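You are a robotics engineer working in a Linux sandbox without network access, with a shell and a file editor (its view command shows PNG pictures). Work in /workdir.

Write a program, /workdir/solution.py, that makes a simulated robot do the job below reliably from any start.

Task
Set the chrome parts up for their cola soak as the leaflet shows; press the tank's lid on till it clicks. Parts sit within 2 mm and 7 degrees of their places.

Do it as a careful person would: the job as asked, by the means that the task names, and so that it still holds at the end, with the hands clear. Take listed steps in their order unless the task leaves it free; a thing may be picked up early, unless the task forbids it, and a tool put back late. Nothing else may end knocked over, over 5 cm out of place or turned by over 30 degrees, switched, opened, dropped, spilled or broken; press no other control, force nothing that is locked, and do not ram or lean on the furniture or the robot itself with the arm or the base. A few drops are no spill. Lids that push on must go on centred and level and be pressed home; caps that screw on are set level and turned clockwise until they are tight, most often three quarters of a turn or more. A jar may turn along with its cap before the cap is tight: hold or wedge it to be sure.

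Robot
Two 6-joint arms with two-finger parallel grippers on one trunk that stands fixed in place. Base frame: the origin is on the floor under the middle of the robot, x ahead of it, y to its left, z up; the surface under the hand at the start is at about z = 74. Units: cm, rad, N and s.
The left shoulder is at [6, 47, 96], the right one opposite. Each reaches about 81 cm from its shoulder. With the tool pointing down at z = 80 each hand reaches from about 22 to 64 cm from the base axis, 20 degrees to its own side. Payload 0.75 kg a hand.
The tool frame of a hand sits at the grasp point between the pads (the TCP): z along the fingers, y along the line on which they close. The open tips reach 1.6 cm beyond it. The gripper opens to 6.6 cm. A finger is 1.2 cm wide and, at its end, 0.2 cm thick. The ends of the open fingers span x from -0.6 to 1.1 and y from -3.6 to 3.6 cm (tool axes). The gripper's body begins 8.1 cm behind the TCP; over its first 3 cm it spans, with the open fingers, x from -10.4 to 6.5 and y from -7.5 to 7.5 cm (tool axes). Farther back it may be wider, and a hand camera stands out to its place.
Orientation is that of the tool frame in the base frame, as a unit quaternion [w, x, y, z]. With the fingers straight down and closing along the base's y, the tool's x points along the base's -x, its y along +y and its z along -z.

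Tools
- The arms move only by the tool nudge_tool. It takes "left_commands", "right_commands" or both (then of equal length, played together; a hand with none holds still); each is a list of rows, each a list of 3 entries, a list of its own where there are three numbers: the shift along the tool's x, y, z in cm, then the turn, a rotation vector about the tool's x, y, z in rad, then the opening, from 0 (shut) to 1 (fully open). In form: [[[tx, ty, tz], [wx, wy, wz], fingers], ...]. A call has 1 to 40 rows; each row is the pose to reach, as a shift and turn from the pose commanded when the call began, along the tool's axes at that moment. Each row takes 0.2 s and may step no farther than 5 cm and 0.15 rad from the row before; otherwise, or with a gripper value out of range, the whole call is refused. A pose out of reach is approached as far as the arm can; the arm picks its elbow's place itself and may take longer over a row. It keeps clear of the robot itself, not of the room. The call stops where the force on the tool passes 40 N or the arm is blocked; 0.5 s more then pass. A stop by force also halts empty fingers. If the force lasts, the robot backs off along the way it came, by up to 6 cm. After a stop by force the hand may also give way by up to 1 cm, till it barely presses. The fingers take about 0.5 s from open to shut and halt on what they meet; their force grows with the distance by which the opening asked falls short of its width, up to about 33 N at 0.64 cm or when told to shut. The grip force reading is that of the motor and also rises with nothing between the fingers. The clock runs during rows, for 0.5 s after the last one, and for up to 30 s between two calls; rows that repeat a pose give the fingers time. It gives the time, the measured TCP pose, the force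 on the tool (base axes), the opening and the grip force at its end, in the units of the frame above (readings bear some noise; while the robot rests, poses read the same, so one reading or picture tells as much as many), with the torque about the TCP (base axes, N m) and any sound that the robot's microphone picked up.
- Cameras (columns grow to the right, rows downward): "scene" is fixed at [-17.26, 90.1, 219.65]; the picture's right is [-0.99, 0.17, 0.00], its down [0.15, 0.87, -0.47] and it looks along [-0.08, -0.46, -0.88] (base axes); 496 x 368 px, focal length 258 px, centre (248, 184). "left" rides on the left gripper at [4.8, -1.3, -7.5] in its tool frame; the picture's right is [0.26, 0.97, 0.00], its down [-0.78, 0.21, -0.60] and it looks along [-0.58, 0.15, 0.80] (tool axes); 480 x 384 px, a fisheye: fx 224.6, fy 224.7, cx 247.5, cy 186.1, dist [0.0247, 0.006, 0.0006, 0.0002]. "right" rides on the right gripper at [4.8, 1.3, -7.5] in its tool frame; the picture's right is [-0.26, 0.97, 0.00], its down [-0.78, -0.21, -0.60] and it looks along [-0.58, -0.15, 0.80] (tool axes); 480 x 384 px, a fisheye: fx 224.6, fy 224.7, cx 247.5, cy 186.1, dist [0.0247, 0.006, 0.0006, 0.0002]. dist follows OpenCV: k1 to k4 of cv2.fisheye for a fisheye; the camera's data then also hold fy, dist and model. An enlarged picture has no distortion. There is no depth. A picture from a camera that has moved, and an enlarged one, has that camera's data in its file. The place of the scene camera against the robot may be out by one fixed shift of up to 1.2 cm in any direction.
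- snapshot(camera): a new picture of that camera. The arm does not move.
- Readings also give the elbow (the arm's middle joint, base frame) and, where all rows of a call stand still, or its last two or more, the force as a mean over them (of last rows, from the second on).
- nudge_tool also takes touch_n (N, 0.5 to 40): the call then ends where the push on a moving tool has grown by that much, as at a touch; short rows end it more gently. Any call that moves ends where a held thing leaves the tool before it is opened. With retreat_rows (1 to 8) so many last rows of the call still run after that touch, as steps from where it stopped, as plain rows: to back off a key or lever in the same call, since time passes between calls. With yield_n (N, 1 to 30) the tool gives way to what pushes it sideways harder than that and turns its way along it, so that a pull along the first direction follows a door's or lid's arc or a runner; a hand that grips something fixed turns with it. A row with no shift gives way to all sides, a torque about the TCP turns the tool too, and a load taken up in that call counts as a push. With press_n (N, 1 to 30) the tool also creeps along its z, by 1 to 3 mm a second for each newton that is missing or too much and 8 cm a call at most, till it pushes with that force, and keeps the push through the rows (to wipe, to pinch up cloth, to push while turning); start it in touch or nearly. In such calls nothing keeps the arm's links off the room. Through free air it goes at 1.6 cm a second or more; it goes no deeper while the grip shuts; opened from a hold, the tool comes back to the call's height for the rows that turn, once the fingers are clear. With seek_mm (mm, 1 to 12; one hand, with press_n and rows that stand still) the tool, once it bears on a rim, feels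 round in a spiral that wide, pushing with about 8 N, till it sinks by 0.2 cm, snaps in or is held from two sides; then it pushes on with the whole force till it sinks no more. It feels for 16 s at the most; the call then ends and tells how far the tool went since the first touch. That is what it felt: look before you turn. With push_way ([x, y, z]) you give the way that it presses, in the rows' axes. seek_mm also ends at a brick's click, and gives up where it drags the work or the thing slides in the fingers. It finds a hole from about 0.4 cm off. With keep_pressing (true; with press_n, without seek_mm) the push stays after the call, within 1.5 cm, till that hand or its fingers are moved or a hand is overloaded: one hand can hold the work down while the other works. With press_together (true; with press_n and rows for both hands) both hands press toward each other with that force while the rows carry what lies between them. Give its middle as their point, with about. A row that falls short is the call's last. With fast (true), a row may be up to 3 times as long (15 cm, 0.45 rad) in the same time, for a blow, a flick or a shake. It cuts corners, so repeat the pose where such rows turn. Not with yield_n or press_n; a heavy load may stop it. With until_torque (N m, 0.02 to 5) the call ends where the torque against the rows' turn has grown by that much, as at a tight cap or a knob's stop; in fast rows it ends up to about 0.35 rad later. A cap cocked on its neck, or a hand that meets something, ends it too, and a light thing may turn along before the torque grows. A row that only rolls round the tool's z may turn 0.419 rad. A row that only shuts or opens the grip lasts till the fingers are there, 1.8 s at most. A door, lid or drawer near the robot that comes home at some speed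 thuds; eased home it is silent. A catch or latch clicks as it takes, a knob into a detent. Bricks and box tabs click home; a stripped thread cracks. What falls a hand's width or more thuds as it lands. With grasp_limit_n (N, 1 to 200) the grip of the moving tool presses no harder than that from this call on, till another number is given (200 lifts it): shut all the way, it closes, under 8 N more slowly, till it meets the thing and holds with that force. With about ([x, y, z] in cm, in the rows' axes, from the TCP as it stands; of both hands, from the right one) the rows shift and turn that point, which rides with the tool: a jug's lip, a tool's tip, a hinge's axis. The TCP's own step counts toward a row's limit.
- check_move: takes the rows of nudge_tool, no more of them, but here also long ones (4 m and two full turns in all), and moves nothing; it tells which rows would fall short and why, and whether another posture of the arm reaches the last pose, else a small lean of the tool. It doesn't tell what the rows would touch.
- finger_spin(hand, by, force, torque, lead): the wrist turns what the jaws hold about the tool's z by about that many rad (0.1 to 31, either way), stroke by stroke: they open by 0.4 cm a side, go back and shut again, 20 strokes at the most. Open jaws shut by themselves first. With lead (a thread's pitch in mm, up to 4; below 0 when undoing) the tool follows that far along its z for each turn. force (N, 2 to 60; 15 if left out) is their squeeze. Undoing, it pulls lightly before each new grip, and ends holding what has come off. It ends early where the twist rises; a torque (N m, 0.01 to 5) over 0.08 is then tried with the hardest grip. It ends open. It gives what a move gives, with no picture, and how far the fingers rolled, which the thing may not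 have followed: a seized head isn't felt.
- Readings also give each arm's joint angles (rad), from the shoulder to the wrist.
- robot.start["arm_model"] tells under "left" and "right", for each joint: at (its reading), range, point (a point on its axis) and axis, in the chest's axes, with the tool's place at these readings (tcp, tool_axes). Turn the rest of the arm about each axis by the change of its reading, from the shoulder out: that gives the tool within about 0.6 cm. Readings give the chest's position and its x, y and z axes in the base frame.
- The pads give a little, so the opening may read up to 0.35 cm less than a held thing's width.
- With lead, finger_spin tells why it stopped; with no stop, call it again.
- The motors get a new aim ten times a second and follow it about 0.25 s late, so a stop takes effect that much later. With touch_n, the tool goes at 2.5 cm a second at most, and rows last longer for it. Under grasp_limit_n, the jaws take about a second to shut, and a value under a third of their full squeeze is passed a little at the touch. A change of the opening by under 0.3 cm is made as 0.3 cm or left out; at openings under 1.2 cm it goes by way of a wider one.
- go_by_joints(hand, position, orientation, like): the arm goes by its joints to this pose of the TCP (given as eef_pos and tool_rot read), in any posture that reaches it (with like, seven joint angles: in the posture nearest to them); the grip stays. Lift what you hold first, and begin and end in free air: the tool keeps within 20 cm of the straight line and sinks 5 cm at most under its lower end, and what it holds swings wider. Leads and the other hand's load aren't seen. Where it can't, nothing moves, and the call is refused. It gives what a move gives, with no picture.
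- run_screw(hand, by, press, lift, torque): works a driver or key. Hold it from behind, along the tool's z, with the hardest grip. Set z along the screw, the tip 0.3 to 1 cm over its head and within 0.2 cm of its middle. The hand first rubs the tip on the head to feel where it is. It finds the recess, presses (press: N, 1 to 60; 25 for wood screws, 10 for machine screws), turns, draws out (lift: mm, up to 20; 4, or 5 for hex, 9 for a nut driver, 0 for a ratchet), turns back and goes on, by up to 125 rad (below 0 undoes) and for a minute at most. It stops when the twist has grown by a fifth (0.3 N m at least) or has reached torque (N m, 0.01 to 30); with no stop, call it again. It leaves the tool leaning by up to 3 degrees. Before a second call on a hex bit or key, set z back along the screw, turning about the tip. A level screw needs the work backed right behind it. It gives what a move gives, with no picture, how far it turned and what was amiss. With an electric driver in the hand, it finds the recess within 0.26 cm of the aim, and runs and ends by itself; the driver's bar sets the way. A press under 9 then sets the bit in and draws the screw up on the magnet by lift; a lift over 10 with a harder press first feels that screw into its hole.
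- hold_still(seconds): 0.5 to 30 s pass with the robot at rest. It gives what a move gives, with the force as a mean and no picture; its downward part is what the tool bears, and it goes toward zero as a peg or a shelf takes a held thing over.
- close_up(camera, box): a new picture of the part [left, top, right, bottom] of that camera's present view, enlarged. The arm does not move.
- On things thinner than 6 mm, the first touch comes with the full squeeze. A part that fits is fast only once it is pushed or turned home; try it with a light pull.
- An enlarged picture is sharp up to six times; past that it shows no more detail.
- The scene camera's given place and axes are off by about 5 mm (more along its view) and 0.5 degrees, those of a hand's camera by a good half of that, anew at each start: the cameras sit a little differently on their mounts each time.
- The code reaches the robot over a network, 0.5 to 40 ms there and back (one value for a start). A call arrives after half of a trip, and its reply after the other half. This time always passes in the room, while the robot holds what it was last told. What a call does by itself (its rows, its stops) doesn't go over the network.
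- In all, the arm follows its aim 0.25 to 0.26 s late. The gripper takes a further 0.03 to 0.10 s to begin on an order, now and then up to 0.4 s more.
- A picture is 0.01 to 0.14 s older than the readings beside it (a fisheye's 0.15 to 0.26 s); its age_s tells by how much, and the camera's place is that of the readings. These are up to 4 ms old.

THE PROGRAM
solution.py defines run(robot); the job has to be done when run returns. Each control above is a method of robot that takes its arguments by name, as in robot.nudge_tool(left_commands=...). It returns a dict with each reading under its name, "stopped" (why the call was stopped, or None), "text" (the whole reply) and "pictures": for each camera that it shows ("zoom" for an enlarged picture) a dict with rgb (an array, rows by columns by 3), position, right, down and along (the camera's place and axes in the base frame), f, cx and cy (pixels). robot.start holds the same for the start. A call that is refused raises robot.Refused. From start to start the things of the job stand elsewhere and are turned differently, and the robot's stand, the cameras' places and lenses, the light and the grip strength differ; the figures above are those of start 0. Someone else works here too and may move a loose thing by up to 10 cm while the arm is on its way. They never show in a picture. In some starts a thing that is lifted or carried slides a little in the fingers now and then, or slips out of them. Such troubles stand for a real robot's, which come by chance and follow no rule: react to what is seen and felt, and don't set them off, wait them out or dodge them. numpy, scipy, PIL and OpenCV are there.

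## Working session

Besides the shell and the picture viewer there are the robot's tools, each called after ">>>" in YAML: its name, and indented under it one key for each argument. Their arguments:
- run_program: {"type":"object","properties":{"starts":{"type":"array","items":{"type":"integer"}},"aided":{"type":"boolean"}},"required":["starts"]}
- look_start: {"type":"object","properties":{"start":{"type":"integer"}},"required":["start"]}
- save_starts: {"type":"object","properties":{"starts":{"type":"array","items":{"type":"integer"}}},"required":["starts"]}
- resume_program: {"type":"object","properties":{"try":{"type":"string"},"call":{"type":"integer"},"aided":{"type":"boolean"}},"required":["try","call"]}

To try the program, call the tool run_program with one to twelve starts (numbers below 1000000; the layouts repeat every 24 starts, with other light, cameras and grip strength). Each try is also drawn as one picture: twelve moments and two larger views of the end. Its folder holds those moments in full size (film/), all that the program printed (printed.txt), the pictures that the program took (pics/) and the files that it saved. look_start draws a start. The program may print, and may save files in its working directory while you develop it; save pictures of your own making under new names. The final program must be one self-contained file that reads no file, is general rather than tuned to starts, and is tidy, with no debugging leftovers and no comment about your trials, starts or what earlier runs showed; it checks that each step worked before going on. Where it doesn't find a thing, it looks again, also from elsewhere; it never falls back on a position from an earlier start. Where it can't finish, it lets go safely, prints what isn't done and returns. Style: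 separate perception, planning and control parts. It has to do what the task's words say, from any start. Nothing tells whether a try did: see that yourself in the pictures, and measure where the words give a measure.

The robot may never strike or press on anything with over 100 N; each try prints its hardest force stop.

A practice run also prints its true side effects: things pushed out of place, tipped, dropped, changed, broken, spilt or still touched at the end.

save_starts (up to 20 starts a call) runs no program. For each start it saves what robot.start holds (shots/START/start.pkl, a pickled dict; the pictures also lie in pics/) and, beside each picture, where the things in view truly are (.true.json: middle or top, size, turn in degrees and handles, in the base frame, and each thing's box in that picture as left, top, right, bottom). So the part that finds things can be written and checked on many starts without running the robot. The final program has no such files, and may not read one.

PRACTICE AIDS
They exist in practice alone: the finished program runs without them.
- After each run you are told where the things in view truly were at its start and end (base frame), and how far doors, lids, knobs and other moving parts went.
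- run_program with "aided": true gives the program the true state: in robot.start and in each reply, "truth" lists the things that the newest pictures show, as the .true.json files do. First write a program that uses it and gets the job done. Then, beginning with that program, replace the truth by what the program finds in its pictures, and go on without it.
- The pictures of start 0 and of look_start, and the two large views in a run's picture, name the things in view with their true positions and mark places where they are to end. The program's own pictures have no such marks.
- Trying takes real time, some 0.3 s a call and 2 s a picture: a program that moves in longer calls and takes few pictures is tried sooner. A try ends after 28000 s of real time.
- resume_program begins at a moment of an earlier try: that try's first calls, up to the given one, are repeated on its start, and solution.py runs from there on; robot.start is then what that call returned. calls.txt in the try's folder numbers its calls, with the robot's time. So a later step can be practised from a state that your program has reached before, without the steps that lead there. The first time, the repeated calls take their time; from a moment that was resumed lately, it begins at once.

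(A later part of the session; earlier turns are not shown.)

View /workdir/runs/032_start23/film.png

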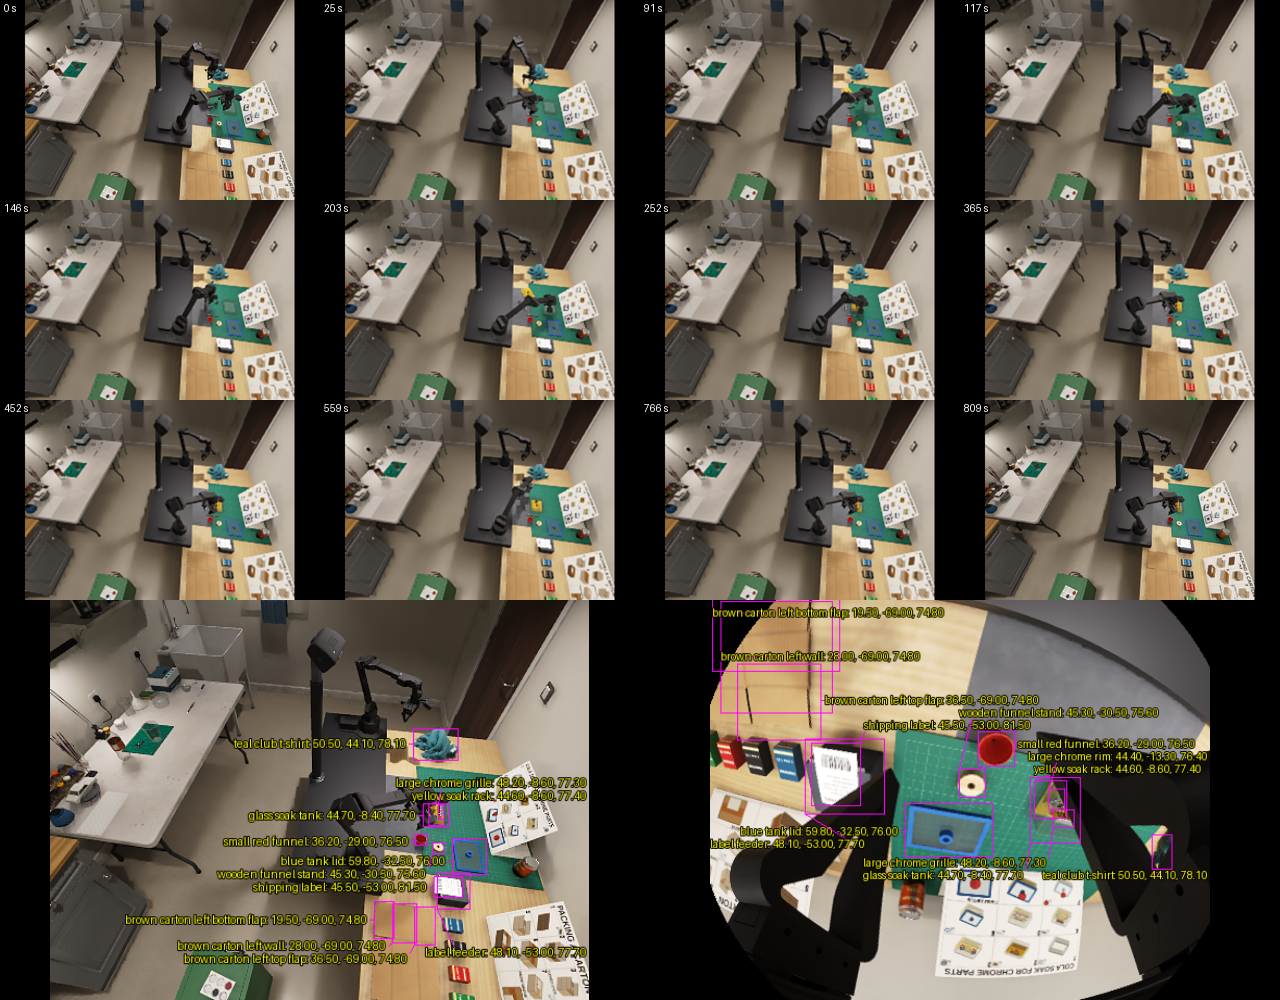

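```bash
cd /workdir && wc -l src/*.py && cat src/90_job.py
```

```text
   107 src/10_geometry.py
   162 src/20_shapes.py
   140 src/25_kinds.py
   129 src/30_view.py
   135 src/35_fit.py
   172 src/40_find.py
    92 src/45_detect.py
   143 src/50_kin.py
    63 src/55_calibrate.py
    70 src/60_room.py
   248 src/65_plan.py
   198 src/70_arm.py
   151 src/75_eyes.py
   242 src/80_hands.py
   222 src/90_job.py
  2274 total


# ======================================================================================
# The job
# ======================================================================================

KINDS = [rack_kind, lid_kind, funnel_kind, tank_kind, stand_kind, rim_kind, rim_kind, grille_kind, bumper_kind]


class Job:
    """Works through the leaflet's steps; after a trouble it takes stock anew and goes on from there."""

    def __init__(self, robot):
        self.arms = [Arm(robot, side) for side in ('left', 'right')]
        self.room = Room()
        self.eyes = Eyes(robot, self.arms, self.room)
        self.hands = Hands(self.arms, self.eyes, self.room)
        self.station = None
        self.stuck = []
        self.bias = np.zeros(3)
        self.sure = self.load_checked = False

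    def open_seats(self):
        return [seat for seat in SEATS if all(thing.seat is not seat for thing in self.room.things)]

    def missing(self):
        kinds = list(KINDS)
        for thing in self.room.things:
            kinds.remove(thing.kind)
        return kinds

    def confirmed(self, thing):
        """Whether a close look bears out a newly found thing."""
        try:
            view = self.hands.look_at(thing)
            self.eyes.standing(view, thing, 0.35)
            if thing.kind is rim_kind:
                self.eyes.face_of([self.eyes.enlarged(view, thing)], thing)
        except Trouble:
            self.room.forget(thing)
        return thing in self.room.things

    def seek_on_rack(self, seat):
        """Looks whether a part that has gone missing is in or over its place."""
        part = Thing(seat.kind, seat.local)
        part.carrier = self.room.one(rack_kind)
        self.room.things.append(part)
        try:
            self.check_load()
        except Trouble:
            self.room.forget(part)

    def take_stock(self):
        """Finds all things that are not known, and those that are not where they were."""
        room, views, refuted, seat = self.room, self.eyes.survey(), [], self.open_seats()[0]
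        self.eyes.recheck(views)
        if seat.host_kind is rack_kind and seat.kind in self.missing():
            self.seek_on_rack(seat)
        for attempt in range(5):
            if set(self.missing()) <= {stand_kind}:
                break
            if attempt in (2, 4):
                views += self.eyes.survey()
            found = detect(views, room.board, self.missing(), room.things, refuted)
            room.things += found
            refuted += [thing for thing in found if thing.kind.colour == 'grey' and not self.confirmed(thing)]
        tank, funnel = room.one(tank_kind), room.one(funnel_kind)
        if tank is None:
            raise Trouble('the tank is not to be seen')
        if tank.T[0, 1] < 0 and not room.load(tank):
            tank.T = tank.T @ pose(rotation=rot_z(np.pi))
        if not room.one(stand_kind) and funnel and funnel.loose and tilt_of(funnel.T) < 0.3:
            room.things.append(Thing(stand_kind, levelled(funnel.T, room.board.ground(*funnel.T[:2, 3]))))
            funnel.carrier, funnel.local, funnel.seat = room.things[-1], STAND_SEAT.local, STAND_SEAT
        self.sure, self.load_checked = True, False

    def aside(self, thing, station):
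        """A plan that moves a thing out of the way: upright if that can be done, else as it lies."""
        for rest in (np.eye(3), thing.kind.rest_at(thing.T)):
            if plan := direct_plan(self.room, self.arms, thing, *parking_places(self.room, self.arms, thing, station, rest)):
                return plan

    def bring_tank(self):
        """Moves one thing out of the tank's way, or, when the way is free, draws the tank to its station."""
        tank = self.room.one(tank_kind)
        station, blocking = plan_station(self.room, self.arms, self.stuck)
        if not np.allclose(station, tank.T):
            while blocking:
                plan = best_of(self.aside(thing, station) for thing in blocking)
                if plan is None:
                    self.stuck += blocking
                    return
                self.hands.move(plan)
                blocking.remove(plan.thing)
            self.hands.drag(tank, station)
        self.station, self.stuck = tank.T, []

    def make_room(self, things):
        """Moves whatever stands next to things that no hand can get at."""
        room, tank = self.room, self.room.one(tank_kind)
        for thing in things:
            thing.detours = 0
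        near = [(gap_between(thing.kind.body, thing.T, other.kind.body, other.T), other) for thing in things
                for other in room.things if other is not thing and other.loose and other.kind.grips]
        for gap, other in sorted(near, key=lambda pair: pair[0]):
            if gap < 4 and other is tank:
                self.station, self.stuck = None, list(things)
                return
            if gap < 4 and (plan := self.aside(other, tank.T)):
                return self.hands.move(plan)
        raise Trouble(f'no hand can bring the {things[0].kind.name} to its place')

    def advance(self, seat):
        """Seats a part, or first moves it or its neighbours so that this can be done."""
        things = [thing for thing in self.room.things if thing.kind is seat.kind and thing.loose]
        if not things:
            raise Trouble(f'the {seat.kind.name} is not to be seen')
        plan, arrives = seating_plan(self.room, self.arms, things, seat)
        if plan is None:
            self.make_room(things)
        elif arrives:
            self.hands.pick(plan)
            self.seat_held(plan.arm, plan.thing, seat)
        else:
            plan.thing.detours += 1
            self.hands.move(plan)

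    def seat_held(self, arm, thing, seat, offset=(0, 0, 0)):
        host = self.room.one(seat.host_kind)
        if thing.kind is lid_kind:
            self.hands.close_lid(arm, thing, seat)
        else:
            self.hands.insert(arm, thing, seat, offset)
        self.hands.release(arm, thing, host)
        thing.seat, thing.local = thing.nearest_seat()
        thing.seatings += 1
        if thing.rides(self.room.one(rack_kind)) or thing.kind is rack_kind:
            self.load_checked = False
            return
        view = self.eyes.view(arm)
        for seen in [thing] if thing.kind is lid_kind else [host, thing]:
            self.eyes.standing(view, seen, 0.15)

    def check_load(self):
        """Looks into the tank from two sides, in doubt from four. A part that is not down in its place is loose."""
        tank, rack = self.room.one(tank_kind), self.room.one(rack_kind)
        parts, views, closer = self.room.load(rack), [], []
        while not views or (len(views) < 4 and any(part.loose for part in parts)):
            for _ in range(2):
                views.append(self.hands.look_at(tank, views))
                closer.append(self.eyes.enlarged(views[-1], rack))
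            self.eyes.contents(views, closer)
            for part in parts:
                seat, home = part.nearest_seat()
                part.seat = seat if part.height_over(rack.T @ home) < 0.4 + 0.08 * part.seatings else None
        self.load_checked = True

    def rack_centred(self):
        rack = self.room.one(rack_kind)
        return np.linalg.norm(rack.local[:2, 3]) < 0.1 + 0.008 * rack.seatings and abs(yaw_of(rack.local)) < 2.5 * DEG

    def centre_rack(self):
        """The rack has play in the tank, and may have shifted while it was loaded."""
        tank, rack = self.room.one(tank_kind), self.room.one(rack_kind)
        plan = direct_plan(self.room, self.arms, rack, SEATS[0].poses(tank.T))
        if plan is None or rack.seatings > 9:
            raise Trouble('the rack does not sit in the middle of the tank')
        self.bias = (self.bias - 0.6 * rack.local[:3, 3] * [1, 1, 0] * (rack.seatings > 1)).clip(-0.15, 0.15)
        self.hands.pick(plan)
        self.seat_held(plan.arm, rack, SEATS[0], self.bias)

    def next_step(self):
        seat, tank = self.open_seats()[0], self.room.one(tank_kind)
        if not self.sure:
            self.take_stock()
        elif self.station is None or np.linalg.norm(difference(tank.T, self.station)) > 2.5:
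            self.bring_tank()
        elif seat in SEATS[1:6] and not self.load_checked:
            self.check_load()
        elif seat.kind is lid_kind and not self.rack_centred():
            self.centre_rack()
        else:
            self.advance(seat)

    def let_go(self, lost):
        """Frees the hands after a trouble and forgets what is not where it was."""
        for arm in self.arms:
            for thing in [thing for thing in self.room.things if thing.carrier is arm]:
                try:
                    if thing.kind is tank_kind:
                        self.hands.release(arm, thing)
                    elif thing.kind is rack_kind and self.room.load(thing):
                        self.hands.release(arm, thing, self.room.one(tank_kind))
                        thing.seat = SEATS[0]
                    else:
                        self.hands.put_away(arm, thing)
                except Exception:
                    self.room.forget(thing)
            if arm.gap < FULL_OPENING:
                self.hands.withdraw(arm, arm.opening + RELEASE)
        if lost and not self.room.load(lost):
            self.room.forget(lost)

    def run(self):
        troubles = 0
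        for _ in range(100):
            if not self.open_seats() or troubles == 12:
                break
            try:
                self.next_step()
            except Exception as trouble:
                print('Trouble:', trouble)
                troubles, self.sure = troubles + 1, False
                self.let_go(getattr(trouble, 'lost', None))
        for arm in self.arms:
            arm.park()
        for seat in self.open_seats():
            print('Not done:', seat.name)


def run(robot):
    Job(robot).run()
```

```bash
cd /workdir && cat src/80_hands.py
```

```text
# ======================================================================================
# Control: picking, carrying and fitting
# ======================================================================================

HOOK = 0.7  # how far the leaning lid's low corner is under its middle


def tool_for(thing, T, height=0.0):
    """The tool's pose that puts the held thing so high over T."""
    return raised(T, height) @ inv(thing.local)


def weights_for(thing):
    """How much each error of a held thing's pose counts: three shifts and three turns."""
    radius = thing.kind.body.radius
    return np.array([1, 1, 0.4, 4, 4, 0.8 * radius * bool(thing.kind.period) + 0.5])


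class Hands:
    """The skills of the two arms, each checked by the cameras and the readings."""

    def __init__(self, arms, eyes, room):
        self.arms, self.eyes, self.room = arms, eyes, room

    def travel(self, arm, goal):
        for other in self.arms:
            if other is not arm:
                other.park()
        vias = self.room.route(arm, goal)
        stopped = arm.line(vias[0]) if vias[0][2, 3] > arm.T[2, 3] + 0.5 else None
        stopped = stopped or arm.follow([arm.cal.joints(via) for via in vias[1:]])
        if stopped:
            raise Trouble(f'the {arm.side} arm was stopped on its way: {stopped}')
        arm.line(goal)

    def look_at(self, thing, earlier=()):
        """A view of a thing from above, by the arm that has the better one."""
        _, arm, tool = viewpoint(self.arms, thing, earlier)
        self.travel(arm, tool)
        return self.eyes.view(arm)

    def check_grip(self, arm, thing):
        if not max(0.4 * thing.width, thing.width - 0.65) < arm.opening < thing.width + 0.45:
            raise Trouble(f'the fingers stand at {arm.opening:.1f} cm and do not hold the {thing.kind.name}', thing)

    def close_on(self, arm, thing, grip, way):
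        """Brings the fingers round a thing from the given side and shuts them."""
        tool = thing.T @ grip.T
        arm.grip(grip.gap)
        arm.line(shifted(tool, 2.8 * way))
        arm.settle(shifted(tool, 2.8 * way), 0.25, 2)
        for _ in range(4):
            arm.settle(shifted(tool, 1.2 * way), 0.1 if grip.gap < grip.width + 1 else 0.2, 4)
            arm.settle(tool, 0.14, 4, np.array([1, 1, 0.8, 2, 2, 3]))
            if np.linalg.norm(arm.T[:3, 3] - tool[:3, 3]) < 0.35:
                break
        else:
            raise Trouble(f'the fingers did not get round the {thing.kind.name}')
        arm.relax()
        arm.grip(0)
        thing.width = grip.width
        self.check_grip(arm, thing)
        thing.ride(arm)
        thing.seat, thing.local = None, shifted(thing.local, -Y * apply(thing.local @ grip.T, PINCH)[1])
        thing.gripped = thing.local

    def withdraw(self, arm, gap, way=UP):
        """Opens the fingers that far and draws the hand away."""
        arm.relax()
        arm.grip(np.clip(gap, 1.3, FULL_OPENING))
        tool = arm.T
        arm.close_in(shifted(tool, 2.0 * way), np.array([1, 1, 0.4, 2, 2, 3]))
        arm.line(shifted(tool, (HOVER + 1.5) * way))
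        arm.grip(FULL_OPENING)

    def release(self, arm, thing, host=None):
        """Lets a thing go, with the fingers as wide as there is room for."""
        thing.ride(host)
        gaps = [gap for gap in thing.width + np.array([0.8, 1.2, 1.6])
                if self.room.gaps(hand_parts(arm.T, gap)[:2], [thing]).min() > 0.25]
        self.withdraw(arm, max(gaps, default=thing.width + RELEASE))

    def pick(self, plan):
        arm, thing = plan.arm, plan.thing
        if plan.offer:
            return self.hand_over(plan)
        thing.T = plan.poses[0]
        self.travel(arm, raised(thing.T @ plan.grip.T, HOVER))
        expected = thing.middle
        self.eyes.standing(self.eyes.view(arm), thing, 0.25, 0.8)
        if np.linalg.norm(thing.middle - expected) > 1:
            raise Trouble(f'the {thing.kind.name} is not quite where it was')
        self.close_on(arm, thing, plan.grip, UP)

    def hand_over(self, plan):
        giver, taker, thing = plan.offer.arm, plan.arm, plan.thing
        self.pick(plan.offer)
        self.travel(giver, tool_for(thing, plan.poses[0]))
        self.regard(giver, thing)
        tool = thing.T @ plan.grip.T
        taker.swing(tool @ pose(-13 * UP))
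        taker.line(tool @ pose(-HOVER * UP))
        self.eyes.offered(self.eyes.view(taker), thing)
        self.close_on(taker, thing, plan.grip, -tool[:3, 2])
        self.withdraw(giver, plan.offer.grip.width + 2 * RELEASE, -giver.T[:3, 2])
        giver.park()
        self.regard(taker, thing)

    def regard(self, arm, thing, host=None):
        """Looks how a thing sits in the fingers, and where its host is."""
        self.check_grip(arm, thing)
        view = self.eyes.view(arm)
        self.eyes.held(view, thing)
        if thing.kind is lid_kind and host:
            self.eyes.through_lid(view)
        elif host:
            self.eyes.standing(view, host, 0.15)

    def best_goal(self, arm, thing, goals, extra=0.0):
        """Of some poses for the held thing, the one that suits its present grip best."""
        plan = cheapest(Access(self.room, arm, thing, goals, False, [Grip(inv(thing.local), thing.width)], extra))
        if plan is None:
            raise Trouble(f'the {thing.kind.name} cannot be set down as it is held')
        return plan.poses[0]

    def let_down(self, arm, thing, goal):
        """Lowers the held thing till the ground bears it, and lets it go."""
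        weights = weights_for(thing) * [0.5, 0.5, 1, 1, 1, 0.3]
        arm.settle(tool_for(thing, goal, 0.5), 0.1, 3, weights)
        arm.sink(tool_for(thing, goal), weights, force=3)
        self.release(arm, thing)
        thing.T = pose(np.r_[thing.T[:2, 3], goal[2, 3]], goal[:3, :3])

    def move(self, plan):
        """Takes a thing to another place on the ground."""
        arm, thing, goal = plan.arm, plan.thing, plan.poses[1]
        self.pick(plan)
        self.travel(arm, tool_for(thing, goal, 1.5))
        self.regard(arm, thing)
        self.let_down(arm, thing, goal)
        self.eyes.standing(self.eyes.view(arm), thing, 0.25)

    def put_away(self, arm, thing):
        """Sets what a hand still holds down at the nearest free place that its grip allows."""
        self.check_grip(arm, thing)
        places, costs = free_places(self.room, thing, thing.kind.rest_at(thing.T))
        goal = self.best_goal(arm, thing, (places[:, None] @ thing.kind.turns).reshape(-1, 4, 4),
                              np.repeat(costs, len(thing.kind.turns)))
        self.travel(arm, tool_for(thing, goal, 1.5))
        self.let_down(arm, thing, goal)

    def drag(self, tank, station):
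        plan = best_of(cheapest(Access(self.room, arm, tank, [tank.T], True),
                                Access(self.room, arm, tank, [station], False)) for arm in self.arms)
        if plan is None:
            raise Trouble('the tank is out of reach')
        arm = plan.arm
        self.pick(plan)
        arm.line(raised(arm.T, 0.4))
        arm.line(tool_for(tank, station, 0.4), 0.8)
        arm.line(tool_for(tank, station))
        self.release(arm, tank)
        tank.T = levelled(tank.T, BOARD_Z)
        self.eyes.standing(self.look_at(tank), tank, 0.5)

    def lower(self, arm, tool, weights):
        """Goes straight down through free air in exact steps."""
        drop = arm.T[2, 3] - tool[2, 3]
        for height in np.linspace(drop, 0, int(abs(drop) / 2.2) + 2)[1:]:
            arm.close_in(raised(tool, height), weights)

    def bring_over(self, arm, thing, seat):
        """Brings the held thing to just over its seat; returns its goal in the host's frame."""
        host = self.room.one(seat.host_kind)
        for goal in seat.poses(np.eye(4)):
            step = difference(host.T @ goal, thing.T)
            if np.linalg.norm(step[:3]) < 1.2 and np.linalg.norm(step[3:]) < 0.2:
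                return goal
        goal = inv(host.T) @ self.best_goal(arm, thing, seat.poses(host.T))
        hover = max(seat.depth + 2.5, BOARD_Z + TANK_TOP + 1.3 - (host.T @ goal)[2, 3])
        self.travel(arm, tool_for(thing, host.T @ goal, hover))
        self.regard(arm, thing, None if thing.kind is rack_kind else host)
        arm.settle(tool_for(thing, host.T @ goal, hover), 0.2, 2, weights_for(thing))
        self.lower(arm, tool_for(thing, host.T @ goal, seat.depth + 1), weights_for(thing))
        return goal

    def line_up(self, arm, thing, host, goal, depth):
        """Brings the held thing exactly over a goal on its host, just clear of it."""
        weights = weights_for(thing)
        arm.settle(tool_for(thing, host.T @ goal, depth + 0.45), 0.1, 4, weights)
        self.regard(arm, thing, host)
        arm.settle(tool_for(thing, host.T @ goal, depth + 0.35), 0.06, 4, weights)

    def insert(self, arm, thing, seat, offset=(0, 0, 0)):
        """Lets the held thing into its seat; where it lands on an edge, it is tried a little to each side."""
        host, goal = self.room.one(seat.host_kind), shifted(self.bring_over(arm, thing, seat), offset)
        for x, y in 0.07 * np.array([(0, 0), (0, 0), (0, 1), (0, -1), (1, 0), (-1, 0), (0, 0)]):
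            self.line_up(arm, thing, host, shifted(goal, (x, y, 0)), seat.depth)
            arm.sink(tool_for(thing, host.T @ shifted(goal, (x, y, 0))), weights_for(thing))
            self.regard(arm, thing, host)
            if thing.height_over(host.T @ goal) < max(0.4, 0.3 * seat.depth):
                return
        raise Trouble(f'the {thing.kind.name} does not go into its place')

    def hang_on(self, arm, lid, tank, goal, corner, depth):
        """Hangs one corner of the leaning lid over the tank, and keeps it drawn home while the lid is levelled."""
        lean, weights = np.cross(UP, corner * HOOK / [16.4, 12.4, 1]), weights_for(lid)
        self.line_up(arm, lid, tank, moved(goal, np.r_[0.25 * corner, lean]), depth + HOOK)
        for share, pull in ((1, 0), (1, 2.5), (1, 4), (1, 5), (0.75, 5), (0.5, 5), (0.25, 5), (0, 4)):
            aim = tank.T @ moved(goal, np.r_[(depth - 0.45 + share * HOOK) * UP, share * lean])
            aim[:2, 3] = lid.T[:2, 3]
            arm.close_in(tool_for(lid, aim), weights * [1, 1, 2, 1, 1, 1], 0, -pull * tank.T[:3, :3] @ corner)
        level = tank.T @ goal
        level[:2, 3] = lid.T[:2, 3]
        arm.sink(tool_for(lid, level), weights)

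    def close_lid(self, arm, lid, seat):
        """The lid fits closely, so it is guided on by a corner: the far one first, then the near one by turns."""
        tank, goal = self.room.one(tank_kind), self.bring_over(arm, lid, seat)
        far = -np.sign(apply(inv(tank.T), arm.kin.shoulder)) * [1, 1, 0]
        arm.heard = ''
        for corner in (far, -far) * 3:
            self.hang_on(arm, lid, tank, goal, corner, seat.depth)
            self.regard(arm, lid)
            if arm.heard_click() or lid.height_over(tank.T @ goal) < 0.55:
                self.press_home(arm, lid)
                tank.T = levelled(lid.T @ inv(goal), BOARD_Z)
                return
            arm.settle(raised(arm.T, 1), 0.2, 2)
            self.regard(arm, lid, tank)
        raise Trouble('the lid does not go over the tank')

    def press_home(self, arm, lid):
        """Presses the held lid down, harder and harder, till it clicks."""
        tool, push = arm.T, 6
        while not arm.heard_click():
            if push > 40:
                raise Trouble('the lid did not click')
            arm.close_in(raised(tool, arm.T[2, 3] - tool[2, 3]), weights_for(lid), push)
            push += 4
```

```bash
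cd /workdir && cat src/65_plan.py src/60_room.py
```

```text
# ======================================================================================
# Planning: grips and moves
# ======================================================================================

HOVER = 5.0
DETOUR = 1.8  # what it costs to set a thing down on the way, for the other arm to take it on
RELEASE = 0.45  # how much wider than a thing the fingers open to let it go


class Access:
    """What it costs one arm to hold a thing at any of some poses, grip by grip. Room is checked on demand."""

    def __init__(self, room, arm, thing, poses, picking, grips=None, extra=0.0):
        self.room, self.arm, self.thing, self.picking = room, arm, thing, picking
        self.grips = grips or thing.kind.grips
        self.poses = np.array(poses)
        self.tools = self.poses @ np.array([grip.T for grip in self.grips])[:, None]
        sight = unit(PINCH - arm.cal.mount[:3, 3])
        self.costs = (np.maximum(*(strain(arm.cal.joints(raised(self.tools, height))) for height in (0, HOVER + 2)))
                      + 2 * (1 + self.tools[..., 2, 2]) + 1 + self.tools[..., 2, :3] @ sight + extra)
        self.checked = np.zeros(self.costs.shape, bool)

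    def refine(self, g):
        """Adds the crowding to a grip's cheapest pose; tells whether that was still to be done."""
        p = self.costs[g].argmin()
        if self.checked[g, p]:
            return False
        self.checked[g, p] = True
        grip, tool = self.grips[g], self.tools[g, p]
        gap = grip.gap if self.picking else min(grip.gap, grip.width + RELEASE)
        crowding = self.room.crowding(tool, gap, [self.thing])
        if np.isfinite(crowding):
            crowding = max(crowding, self.room.crowding(raised(tool, 2.0), gap, [self.thing]))
        self.costs[g, p] += crowding
        return True

    def options(self, count):
        """A plan for each of the cheapest grips."""
        plans = []
        while len(plans) < count and (plan := cheapest(self)):
            plans.append(plan)
            self.costs[self.grips.index(plan.grip)] = np.inf
        return plans


class Plan:
    """One arm's grip on a thing, with the thing's pose at each end of the move.

    offer is the plan by which the other arm holds the thing out to this one, if it does."""

    def __init__(self, cost, arm, thing, grip, poses, offer=None):
        self.cost, self.arm, self.thing, self.grip, self.poses, self.offer = cost, arm, thing, grip, poses, offer


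def cheapest(*accesses):
    """The plan with the one grip that suits all these accesses of an arm best, or None."""
    first = accesses[0]
    while True:
        totals = sum(access.costs.min(1) for access in accesses) + [grip.cost for grip in first.grips]
        g = totals.argmin()
        if totals[g] == np.inf:
            return None
        if not any(access.refine(g) for access in accesses):
            poses = [access.poses[access.costs[g].argmin()] for access in accesses]
            return Plan(totals[g], first.arm, first.thing, first.grips[g], poses)


def best_of(plans):
    return min((plan for plan in plans if plan), key=lambda plan: plan.cost, default=None)


def direct_plan(room, arms, thing, goals, extra=0.0, grips=None):
    """One arm picks the thing up and sets it down at one of the goals."""
    return best_of(cheapest(Access(room, arm, thing, thing.T @ thing.kind.turns, True, grips),
                            Access(room, arm, thing, goals, False, grips, extra)) for arm in arms)


def hands_apart(holding, taking):
    """Whether one hand can come to its grip on a thing while the other one holds it."""
    first = hand_parts(holding.T, holding.width + RELEASE)
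    return all(gap_between(*a, *b) > (1.5 if WRIST in (a[0], b[0]) else 0.5) for back in (0, 3, 7)
               for a in first for b in hand_parts(taking.T @ pose(-back * UP), taking.gap))


def handover_plan(room, arms, thing, goals, extra=0.0):
    """One arm holds the thing out to the other, which takes it by another grip; so it is turned upright."""
    kind, plans = thing.kind, []
    grips = [grip for grip in kind.grips if grip.gap > grip.width + 1]
    air = np.array([pose((room.board.near + x, y, 93), R) @ pose(-kind.body.middle) for x in (-2, 3) for y in (-5, 0, 5)
                    for R in Rotation.random(1200, random_state=0).as_matrix()])
    for giver, taker in (arms, arms[::-1]):
        picks = Access(room, giver, thing, thing.T @ kind.turns, True).options(20)
        ends = [(plan, turn) for plan in Access(room, taker, thing, goals, False, grips, extra).options(20)
                for turn in kind.turns[::1 if kind.period else 6]]
        if not picks or not ends:
            continue
        takes = [Grip(turn @ plan.grip.T, plan.grip.width) for plan, turn in ends]
        holding = Access(room, giver, thing, air, False, [plan.grip for plan in picks]).costs
        taking = Access(room, taker, thing, air, False, takes).costs
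        totals = np.array([(costs + taking).min(1) + plan.cost for costs, plan in zip(holding, picks)])
        totals += [plan.cost for plan, _ in ends]
        for i, j in zip(*np.unravel_index(np.argsort(totals, None), totals.shape)):
            if totals[i, j] < np.inf and hands_apart(picks[i].grip, takes[j]):
                meeting = air[(holding[i] + taking[j]).argmin()]
                picks[i].poses.append(meeting)
                plans.append(Plan(totals[i, j], taker, thing, takes[j],
                                  [meeting, ends[j][0].poses[0] @ inv(ends[j][1])], picks[i]))
                break
    return best_of(plans)


def seating_plan(room, arms, things, seat):
    """The next move of one of the things toward the seat, and whether it gets there or is a detour; or None."""
    kind, goals = seat.kind, seat.poses(room.one(seat.host_kind).T)
    ideal = best_of(cheapest(Access(room, arm, things[0], goals, False, kind.seating)) for arm in arms)
    for planner in (direct_plan, handover_plan) if ideal else ():
        if planner is direct_plan:
            plan = best_of(direct_plan(room, arms, thing, goals, grips=kind.seating) for thing in things)
        else:
            plan = best_of(handover_plan(room, arms, thing, goals) for thing in things if kind not in SLOTTED)
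        if plan and (plan.cost < ideal.cost + DETOUR + 0.8 or plan.thing.detours):
            return plan, True
        detour = best_of(planner(room, arms, thing, *parking_places(room, arms, thing, room.one(tank_kind).T))
                         for thing in things if thing.detours < 3)
        if plan or detour:
            arrives = plan and not (detour and detour.cost + DETOUR < plan.cost)
            return (plan, True) if arrives else (detour, False)
    return None, False


def seating_costs(room, arm, thing, stations):
    """By seating grip and station: about what it costs an arm to seat a thing when the tank stands there."""
    goals = np.array([seat.poses(seat.host_in_tank)[::1 if thing.kind.period else 2]
                      for seat in SEATS if seat.kind is thing.kind])
    access = Access(room, arm, thing, (stations[:, None, None] @ goals).reshape(-1, 4, 4), False, thing.kind.seating)
    steep = access.tools[..., 2, 2] < -np.cos((23 if thing.kind.colour == 'grey' else 50) * DEG)
    return np.where(steep, access.costs, np.inf).reshape(-1, len(stations), *goals.shape[:2]).min(3).mean(2)


def station_costs(room, arms, stations):
    """For each station, about what it costs to draw the tank there and to bring the loose parts to it."""
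    tank, total = room.one(tank_kind), 0
    for thing in room.things:
        if thing.kind.grips and thing.loose:
            picks = [Access(room, arm, thing, thing.T @ thing.kind.turns, True, thing.kind.seating).costs.min(1)[:, None]
                     for arm in arms]
            places = [Access(room, arm, tank, stations, False).costs if thing is tank
                      else seating_costs(room, arm, thing, stations) for arm in arms]
            direct = np.add(picks, places).min((0, 1))
            if thing is tank:
                total += (direct + 1) * (abs(stations - tank.T).max((1, 2)) > 0)
            else:
                detour = DETOUR * (1 if thing.kind.body.radius < 7 else 5)
                total += np.minimum(direct, np.min(places, (0, 1)) + detour).clip(0, 15)
    return total


def plan_station(room, arms, stuck=()):
    """A place for the tank well within the arms' reach, and the things that are in its way there.

    The stuck things cannot be moved aside."""
    tank, footprint = room.one(tank_kind), Shape([block(8.2, 6.2, 0.8, -0.6, TANK_TOP)], spacing=1)
    stations = np.array([tank.T] + [pose((room.board.near + x, y, BOARD_Z), rot_z((yaw - 90) * DEG))
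                                    for x in np.arange(6.5, 12, 1.6) for y in range(-14, 15, 2) for yaw in (-12, 0, 12)])
    stations = stations[1:] if room.board.beyond(*tank.T[:2, 3]) > -5 else stations
    others = [thing for thing in room.things if thing is not tank and not thing.rides(tank)]
    least = [min(0.8, gap_between(footprint, tank.T, thing.kind.body, thing.T)) for thing in others]
    best = (np.inf, None, [])
    for cost, station in sorted(zip(station_costs(room, arms, stations), stations), key=lambda option: option[0]):
        if cost >= best[0]:
            break
        way = [moved(tank.T, difference(station, tank.T) * s) for s in (0.25, 0.5, 0.75)]
        blocking = [thing for thing, gap in zip(others, least)
                    if any(gap_between(footprint, T, thing.kind.body, thing.T) < gap for T in way)
                    or gap_between(footprint, station, thing.kind.body, thing.T) < (2.8 if thing.kind in SLOTTED else 1.5)]
        cost += sum(np.inf if thing in stuck or not thing.kind.grips else 0.8 if thing.kind.colour == 'grey' else 2
                    for thing in blocking)
        best = min(best, (cost, station, blocking), key=lambda option: option[0])
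    if best[1] is None:
        raise Trouble('there is no room for the tank within reach')
    return best[1:]


def free_places(room, thing, rest, reserved=()):
    """Poses at which a thing can rest on level ground with room all round, and what speaks against each."""
    board, body, cell = room.board, thing.kind.body, 0.25
    corner = np.array([20, board.right - 1])
    free = np.zeros((int((board.near + 13) / cell), int((board.left - board.right + 2) / cell)), np.uint8)
    free[1:-1, 1:-1] = 1
    for shape, T in [(other.kind.body, other.T) for other in room.things if other is not thing] + list(reserved):
        cells = np.round((apply(T, shape.corners)[:, :2] - corner) / cell).astype(np.int32)
        cv2.fillConvexPoly(free, cv2.convexHull(cells[:, ::-1].copy()), 0)
    places = np.array([pose((x, y, board.ground(x, y)), rot_z(yaw)) @ resting(body, rest)
                       for x in np.arange(27, 60, 2.0) for y in np.arange(board.right + 5, board.left - 4, 2.5)
                       for yaw in np.arange(0, 6.28, 30 * DEG)[:1 if rest[2, 2] > 0.9 and not thing.kind.period else None]])
    points = np.vstack([body.points[::4], body.face_points[::8]])
    x, y = np.moveaxis(points @ places[:, :2, :3].transpose(0, 2, 1) + places[:, None, :2, 3], 2, 0)
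    space = ndimage.map_coordinates(ndimage.distance_transform_edt(free) * cell,
                                    [(x - corner[0]) / cell, (y - corner[1]) / cell], order=0).min(1)
    beyond = board.beyond(x, y)
    good = (space > 1.2) & ((beyond.min(1) > 0.8) | (beyond.max(1) < -0.4)) & (x.min(1) > 22.5)
    if not good.any():
        raise Trouble(f'there is no free place for the {thing.kind.name}')
    costs = np.linalg.norm(places[:, :3, 3] - thing.middle, axis=1) / 40 + np.maximum(4 - space, 0) / 2
    return places[good], (costs + 0.4 * (beyond.max(1) > 0))[good]


def parking_places(room, arms, thing, station, rest=np.eye(3)):
    """Poses for a thing out of the tank's way, and their costs, which include that of going on to its seat."""
    tank = room.one(tank_kind)
    reserved = [(TANK_WALLS, moved(tank.T, difference(station, tank.T) * s)) for s in (0.5, 1)]
    places, costs = free_places(room, thing, rest, reserved)
    turns = thing.kind.turns[::1 if thing.kind.period else 3]
    places, costs = (places[:, None] @ turns).reshape(-1, 4, 4), np.repeat(costs, len(turns))
    onward = np.min([(Access(room, arm, thing, places, True, thing.kind.seating).costs
                      + seating_costs(room, arm, thing, station[None])).min(0) for arm in arms], 0)
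    return places, costs + np.minimum(onward, 12)


def lookouts(arm, eye):
    """Tool poses that put the camera at the eye, looking about straight down, with their costs; the best first."""
    tools = np.array([pose(eye, UPSIDE_DOWN @ rot_z(roll) @ rot_x(-pitch)) @ inv(arm.cal.mount)
                      for roll in np.arange(0, 360, 15) * DEG for pitch in np.array([10, 20, 30]) * DEG])
    corners = np.vstack([apply(T, shape.corners) for shape, T in hand_parts(np.eye(4), FULL_OPENING)])
    points = corners @ tools[:, :3, :3].transpose(0, 2, 1) + tools[:, None, :3, 3]
    joints = arm.cal.joints(tools)
    costs = strain(joints) + 0.15 * abs(joints - arm.q).sum(1) + 0.8 * np.arccos(-(tools @ arm.cal.mount)[:, 2, 2])
    costs[(points[..., 2].min(1) < CLUTTER_TOP + 1) | (points[..., 0].max(1) > 69)] = np.inf
    return [(costs[k], tools[k]) for k in np.argsort(costs) if costs[k] < np.inf]


def viewpoint(arms, thing, earlier=()):
    """The cost, the arm and the tool pose of the look that shows most of a thing, well apart from earlier views."""
    points, options = apply(thing.T, thing.kind.shape.points[::3]), []
    for arm, back, height, along in itertools.product(arms, (0, 4, 8, 12), (20, 23), (-7, 0, 7) if earlier else [0]):
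        view, toward = View(arm.lens, None), unit((arm.kin.shoulder - thing.middle) * [1, 1, 0])
        eye = np.r_[thing.middle[:2], BOARD_Z + height] + back * toward + along * thing.T[:3, 0]
        sameness = sum(max(0, 12 - np.linalg.norm(eye - other.T[:3, 3])) for other in earlier)
        for cost, tool in lookouts(arm, eye)[:12]:
            view.T = tool @ arm.cal.mount
            view.blockers = [(shape, T, 0.3) for shape, T in hand_parts(tool, FULL_OPENING)[:2]]
            cost += np.linalg.norm((eye - thing.middle)[:2]) / 12 + height / 20 - 8 * in_sight(view, points).mean()
            options.append((cost + sameness, arm, tool))
    if not options:
        raise Trouble(f'no camera can get over the {thing.kind.name}')
    return min(options, key=lambda option: option[0])


# ======================================================================================
# Planning: room to move
# ======================================================================================

CLUTTER_TOP = 83.0  # nothing on or beside the board is higher, save for the leaflet and the can behind it


class Room:
    """The board and the things on and about it."""

    def __init__(self):
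        self.board = None
        self.things = []

    def one(self, kind):
        return next((thing for thing in self.things if thing.kind is kind), None)

    def load(self, carrier):
        return [thing for thing in self.things if thing.rides(carrier)]

    def forget(self, thing):
        self.things = [other for other in self.things if other is not thing and not other.rides(thing)]

    def outside(self, points):
        """How far points keep from the leaflet, the robot's stand and what stands beside the board."""
        x, y, z = points.T
        beside = np.minimum(x - 20, np.minimum(self.board.left + 9 - y, y - self.board.right + 1))
        return np.minimum(self.board.near + 32.5 - x, np.maximum(beside, z - CLUTTER_TOP)).min()

    def above_ground(self, points):
        return (points[:, 2] - self.board.ground(points[:, 0], points[:, 1])).min()

    def gaps(self, parts, ignore=()):
        """The gap between some shapes and each of the things."""
        return np.array([min(gap_between(shape, T, thing.kind.body, thing.T) for shape, T in parts)
                         for thing in self.things if thing not in ignore] + [9.0])

    def crowding(self, tool, gap, ignore=(), least=0.03):
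        """What it costs to have a hand at a pose: 0 with room to spare, inf where it touches something."""
        parts = hand_parts(tool, gap)
        fingers, wrist = (np.vstack([apply(T, shape.corners) for shape, T in some]) for some in (parts[:2], parts[2:]))
        if self.above_ground(fingers) < 0.08 or self.above_ground(wrist) < 0.8 or self.outside(np.r_[fingers, wrist]) < 0:
            return np.inf
        gaps = np.minimum(self.gaps(parts[:2], ignore), self.gaps(parts[2:], ignore) - 0.4)
        return np.inf if gaps.min() < least else 3 * (np.maximum(0.5 - gaps, 0) ** 2 / 0.25).sum()

    def route(self, arm, goal):
        """Tool poses from over the arm's present pose to over the goal, only as high as the way calls for."""
        start, end = arm.q, arm.cal.joints(goal)
        count = int(max(np.linalg.norm(goal[:3, 3] - arm.T[:3, 3]), 20 * abs(end - start).max()) / 2.2) + 2
        load = self.load(arm)
        vias, heights = [], []
        for s in (1 - np.cos(np.linspace(0, np.pi, count + 1))) / 2:
            via = arm.cal.tool(start + (end - start) * s)
            via[2, 3] = arm.T[2, 3] + (goal[2, 3] - arm.T[2, 3]) * s
            for _ in range(40):
                parts = hand_parts(via, arm.gap) + [(thing.kind.body, via @ inv(arm.T) @ thing.T) for thing in load]
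                points = np.vstack([apply(T, shape.corners) for shape, T in parts])
                lack = 1.5 - min(self.above_ground(points), self.gaps(parts, load).min())
                lack = lack if load else max(lack, CLUTTER_TOP - points[:, 2].min())
                if lack < 0.01:
                    break
                via = raised(via, max(lack, 0.4))
            vias.append(via)
            heights.append(via[2, 3])
        heights = ndimage.maximum_filter1d(heights, 5)
        heights = np.minimum(np.maximum.accumulate(heights), np.maximum.accumulate(heights[::-1])[::-1])
        return [raised(via, height - via[2, 3]) for via, height in zip(vias, heights)]
```

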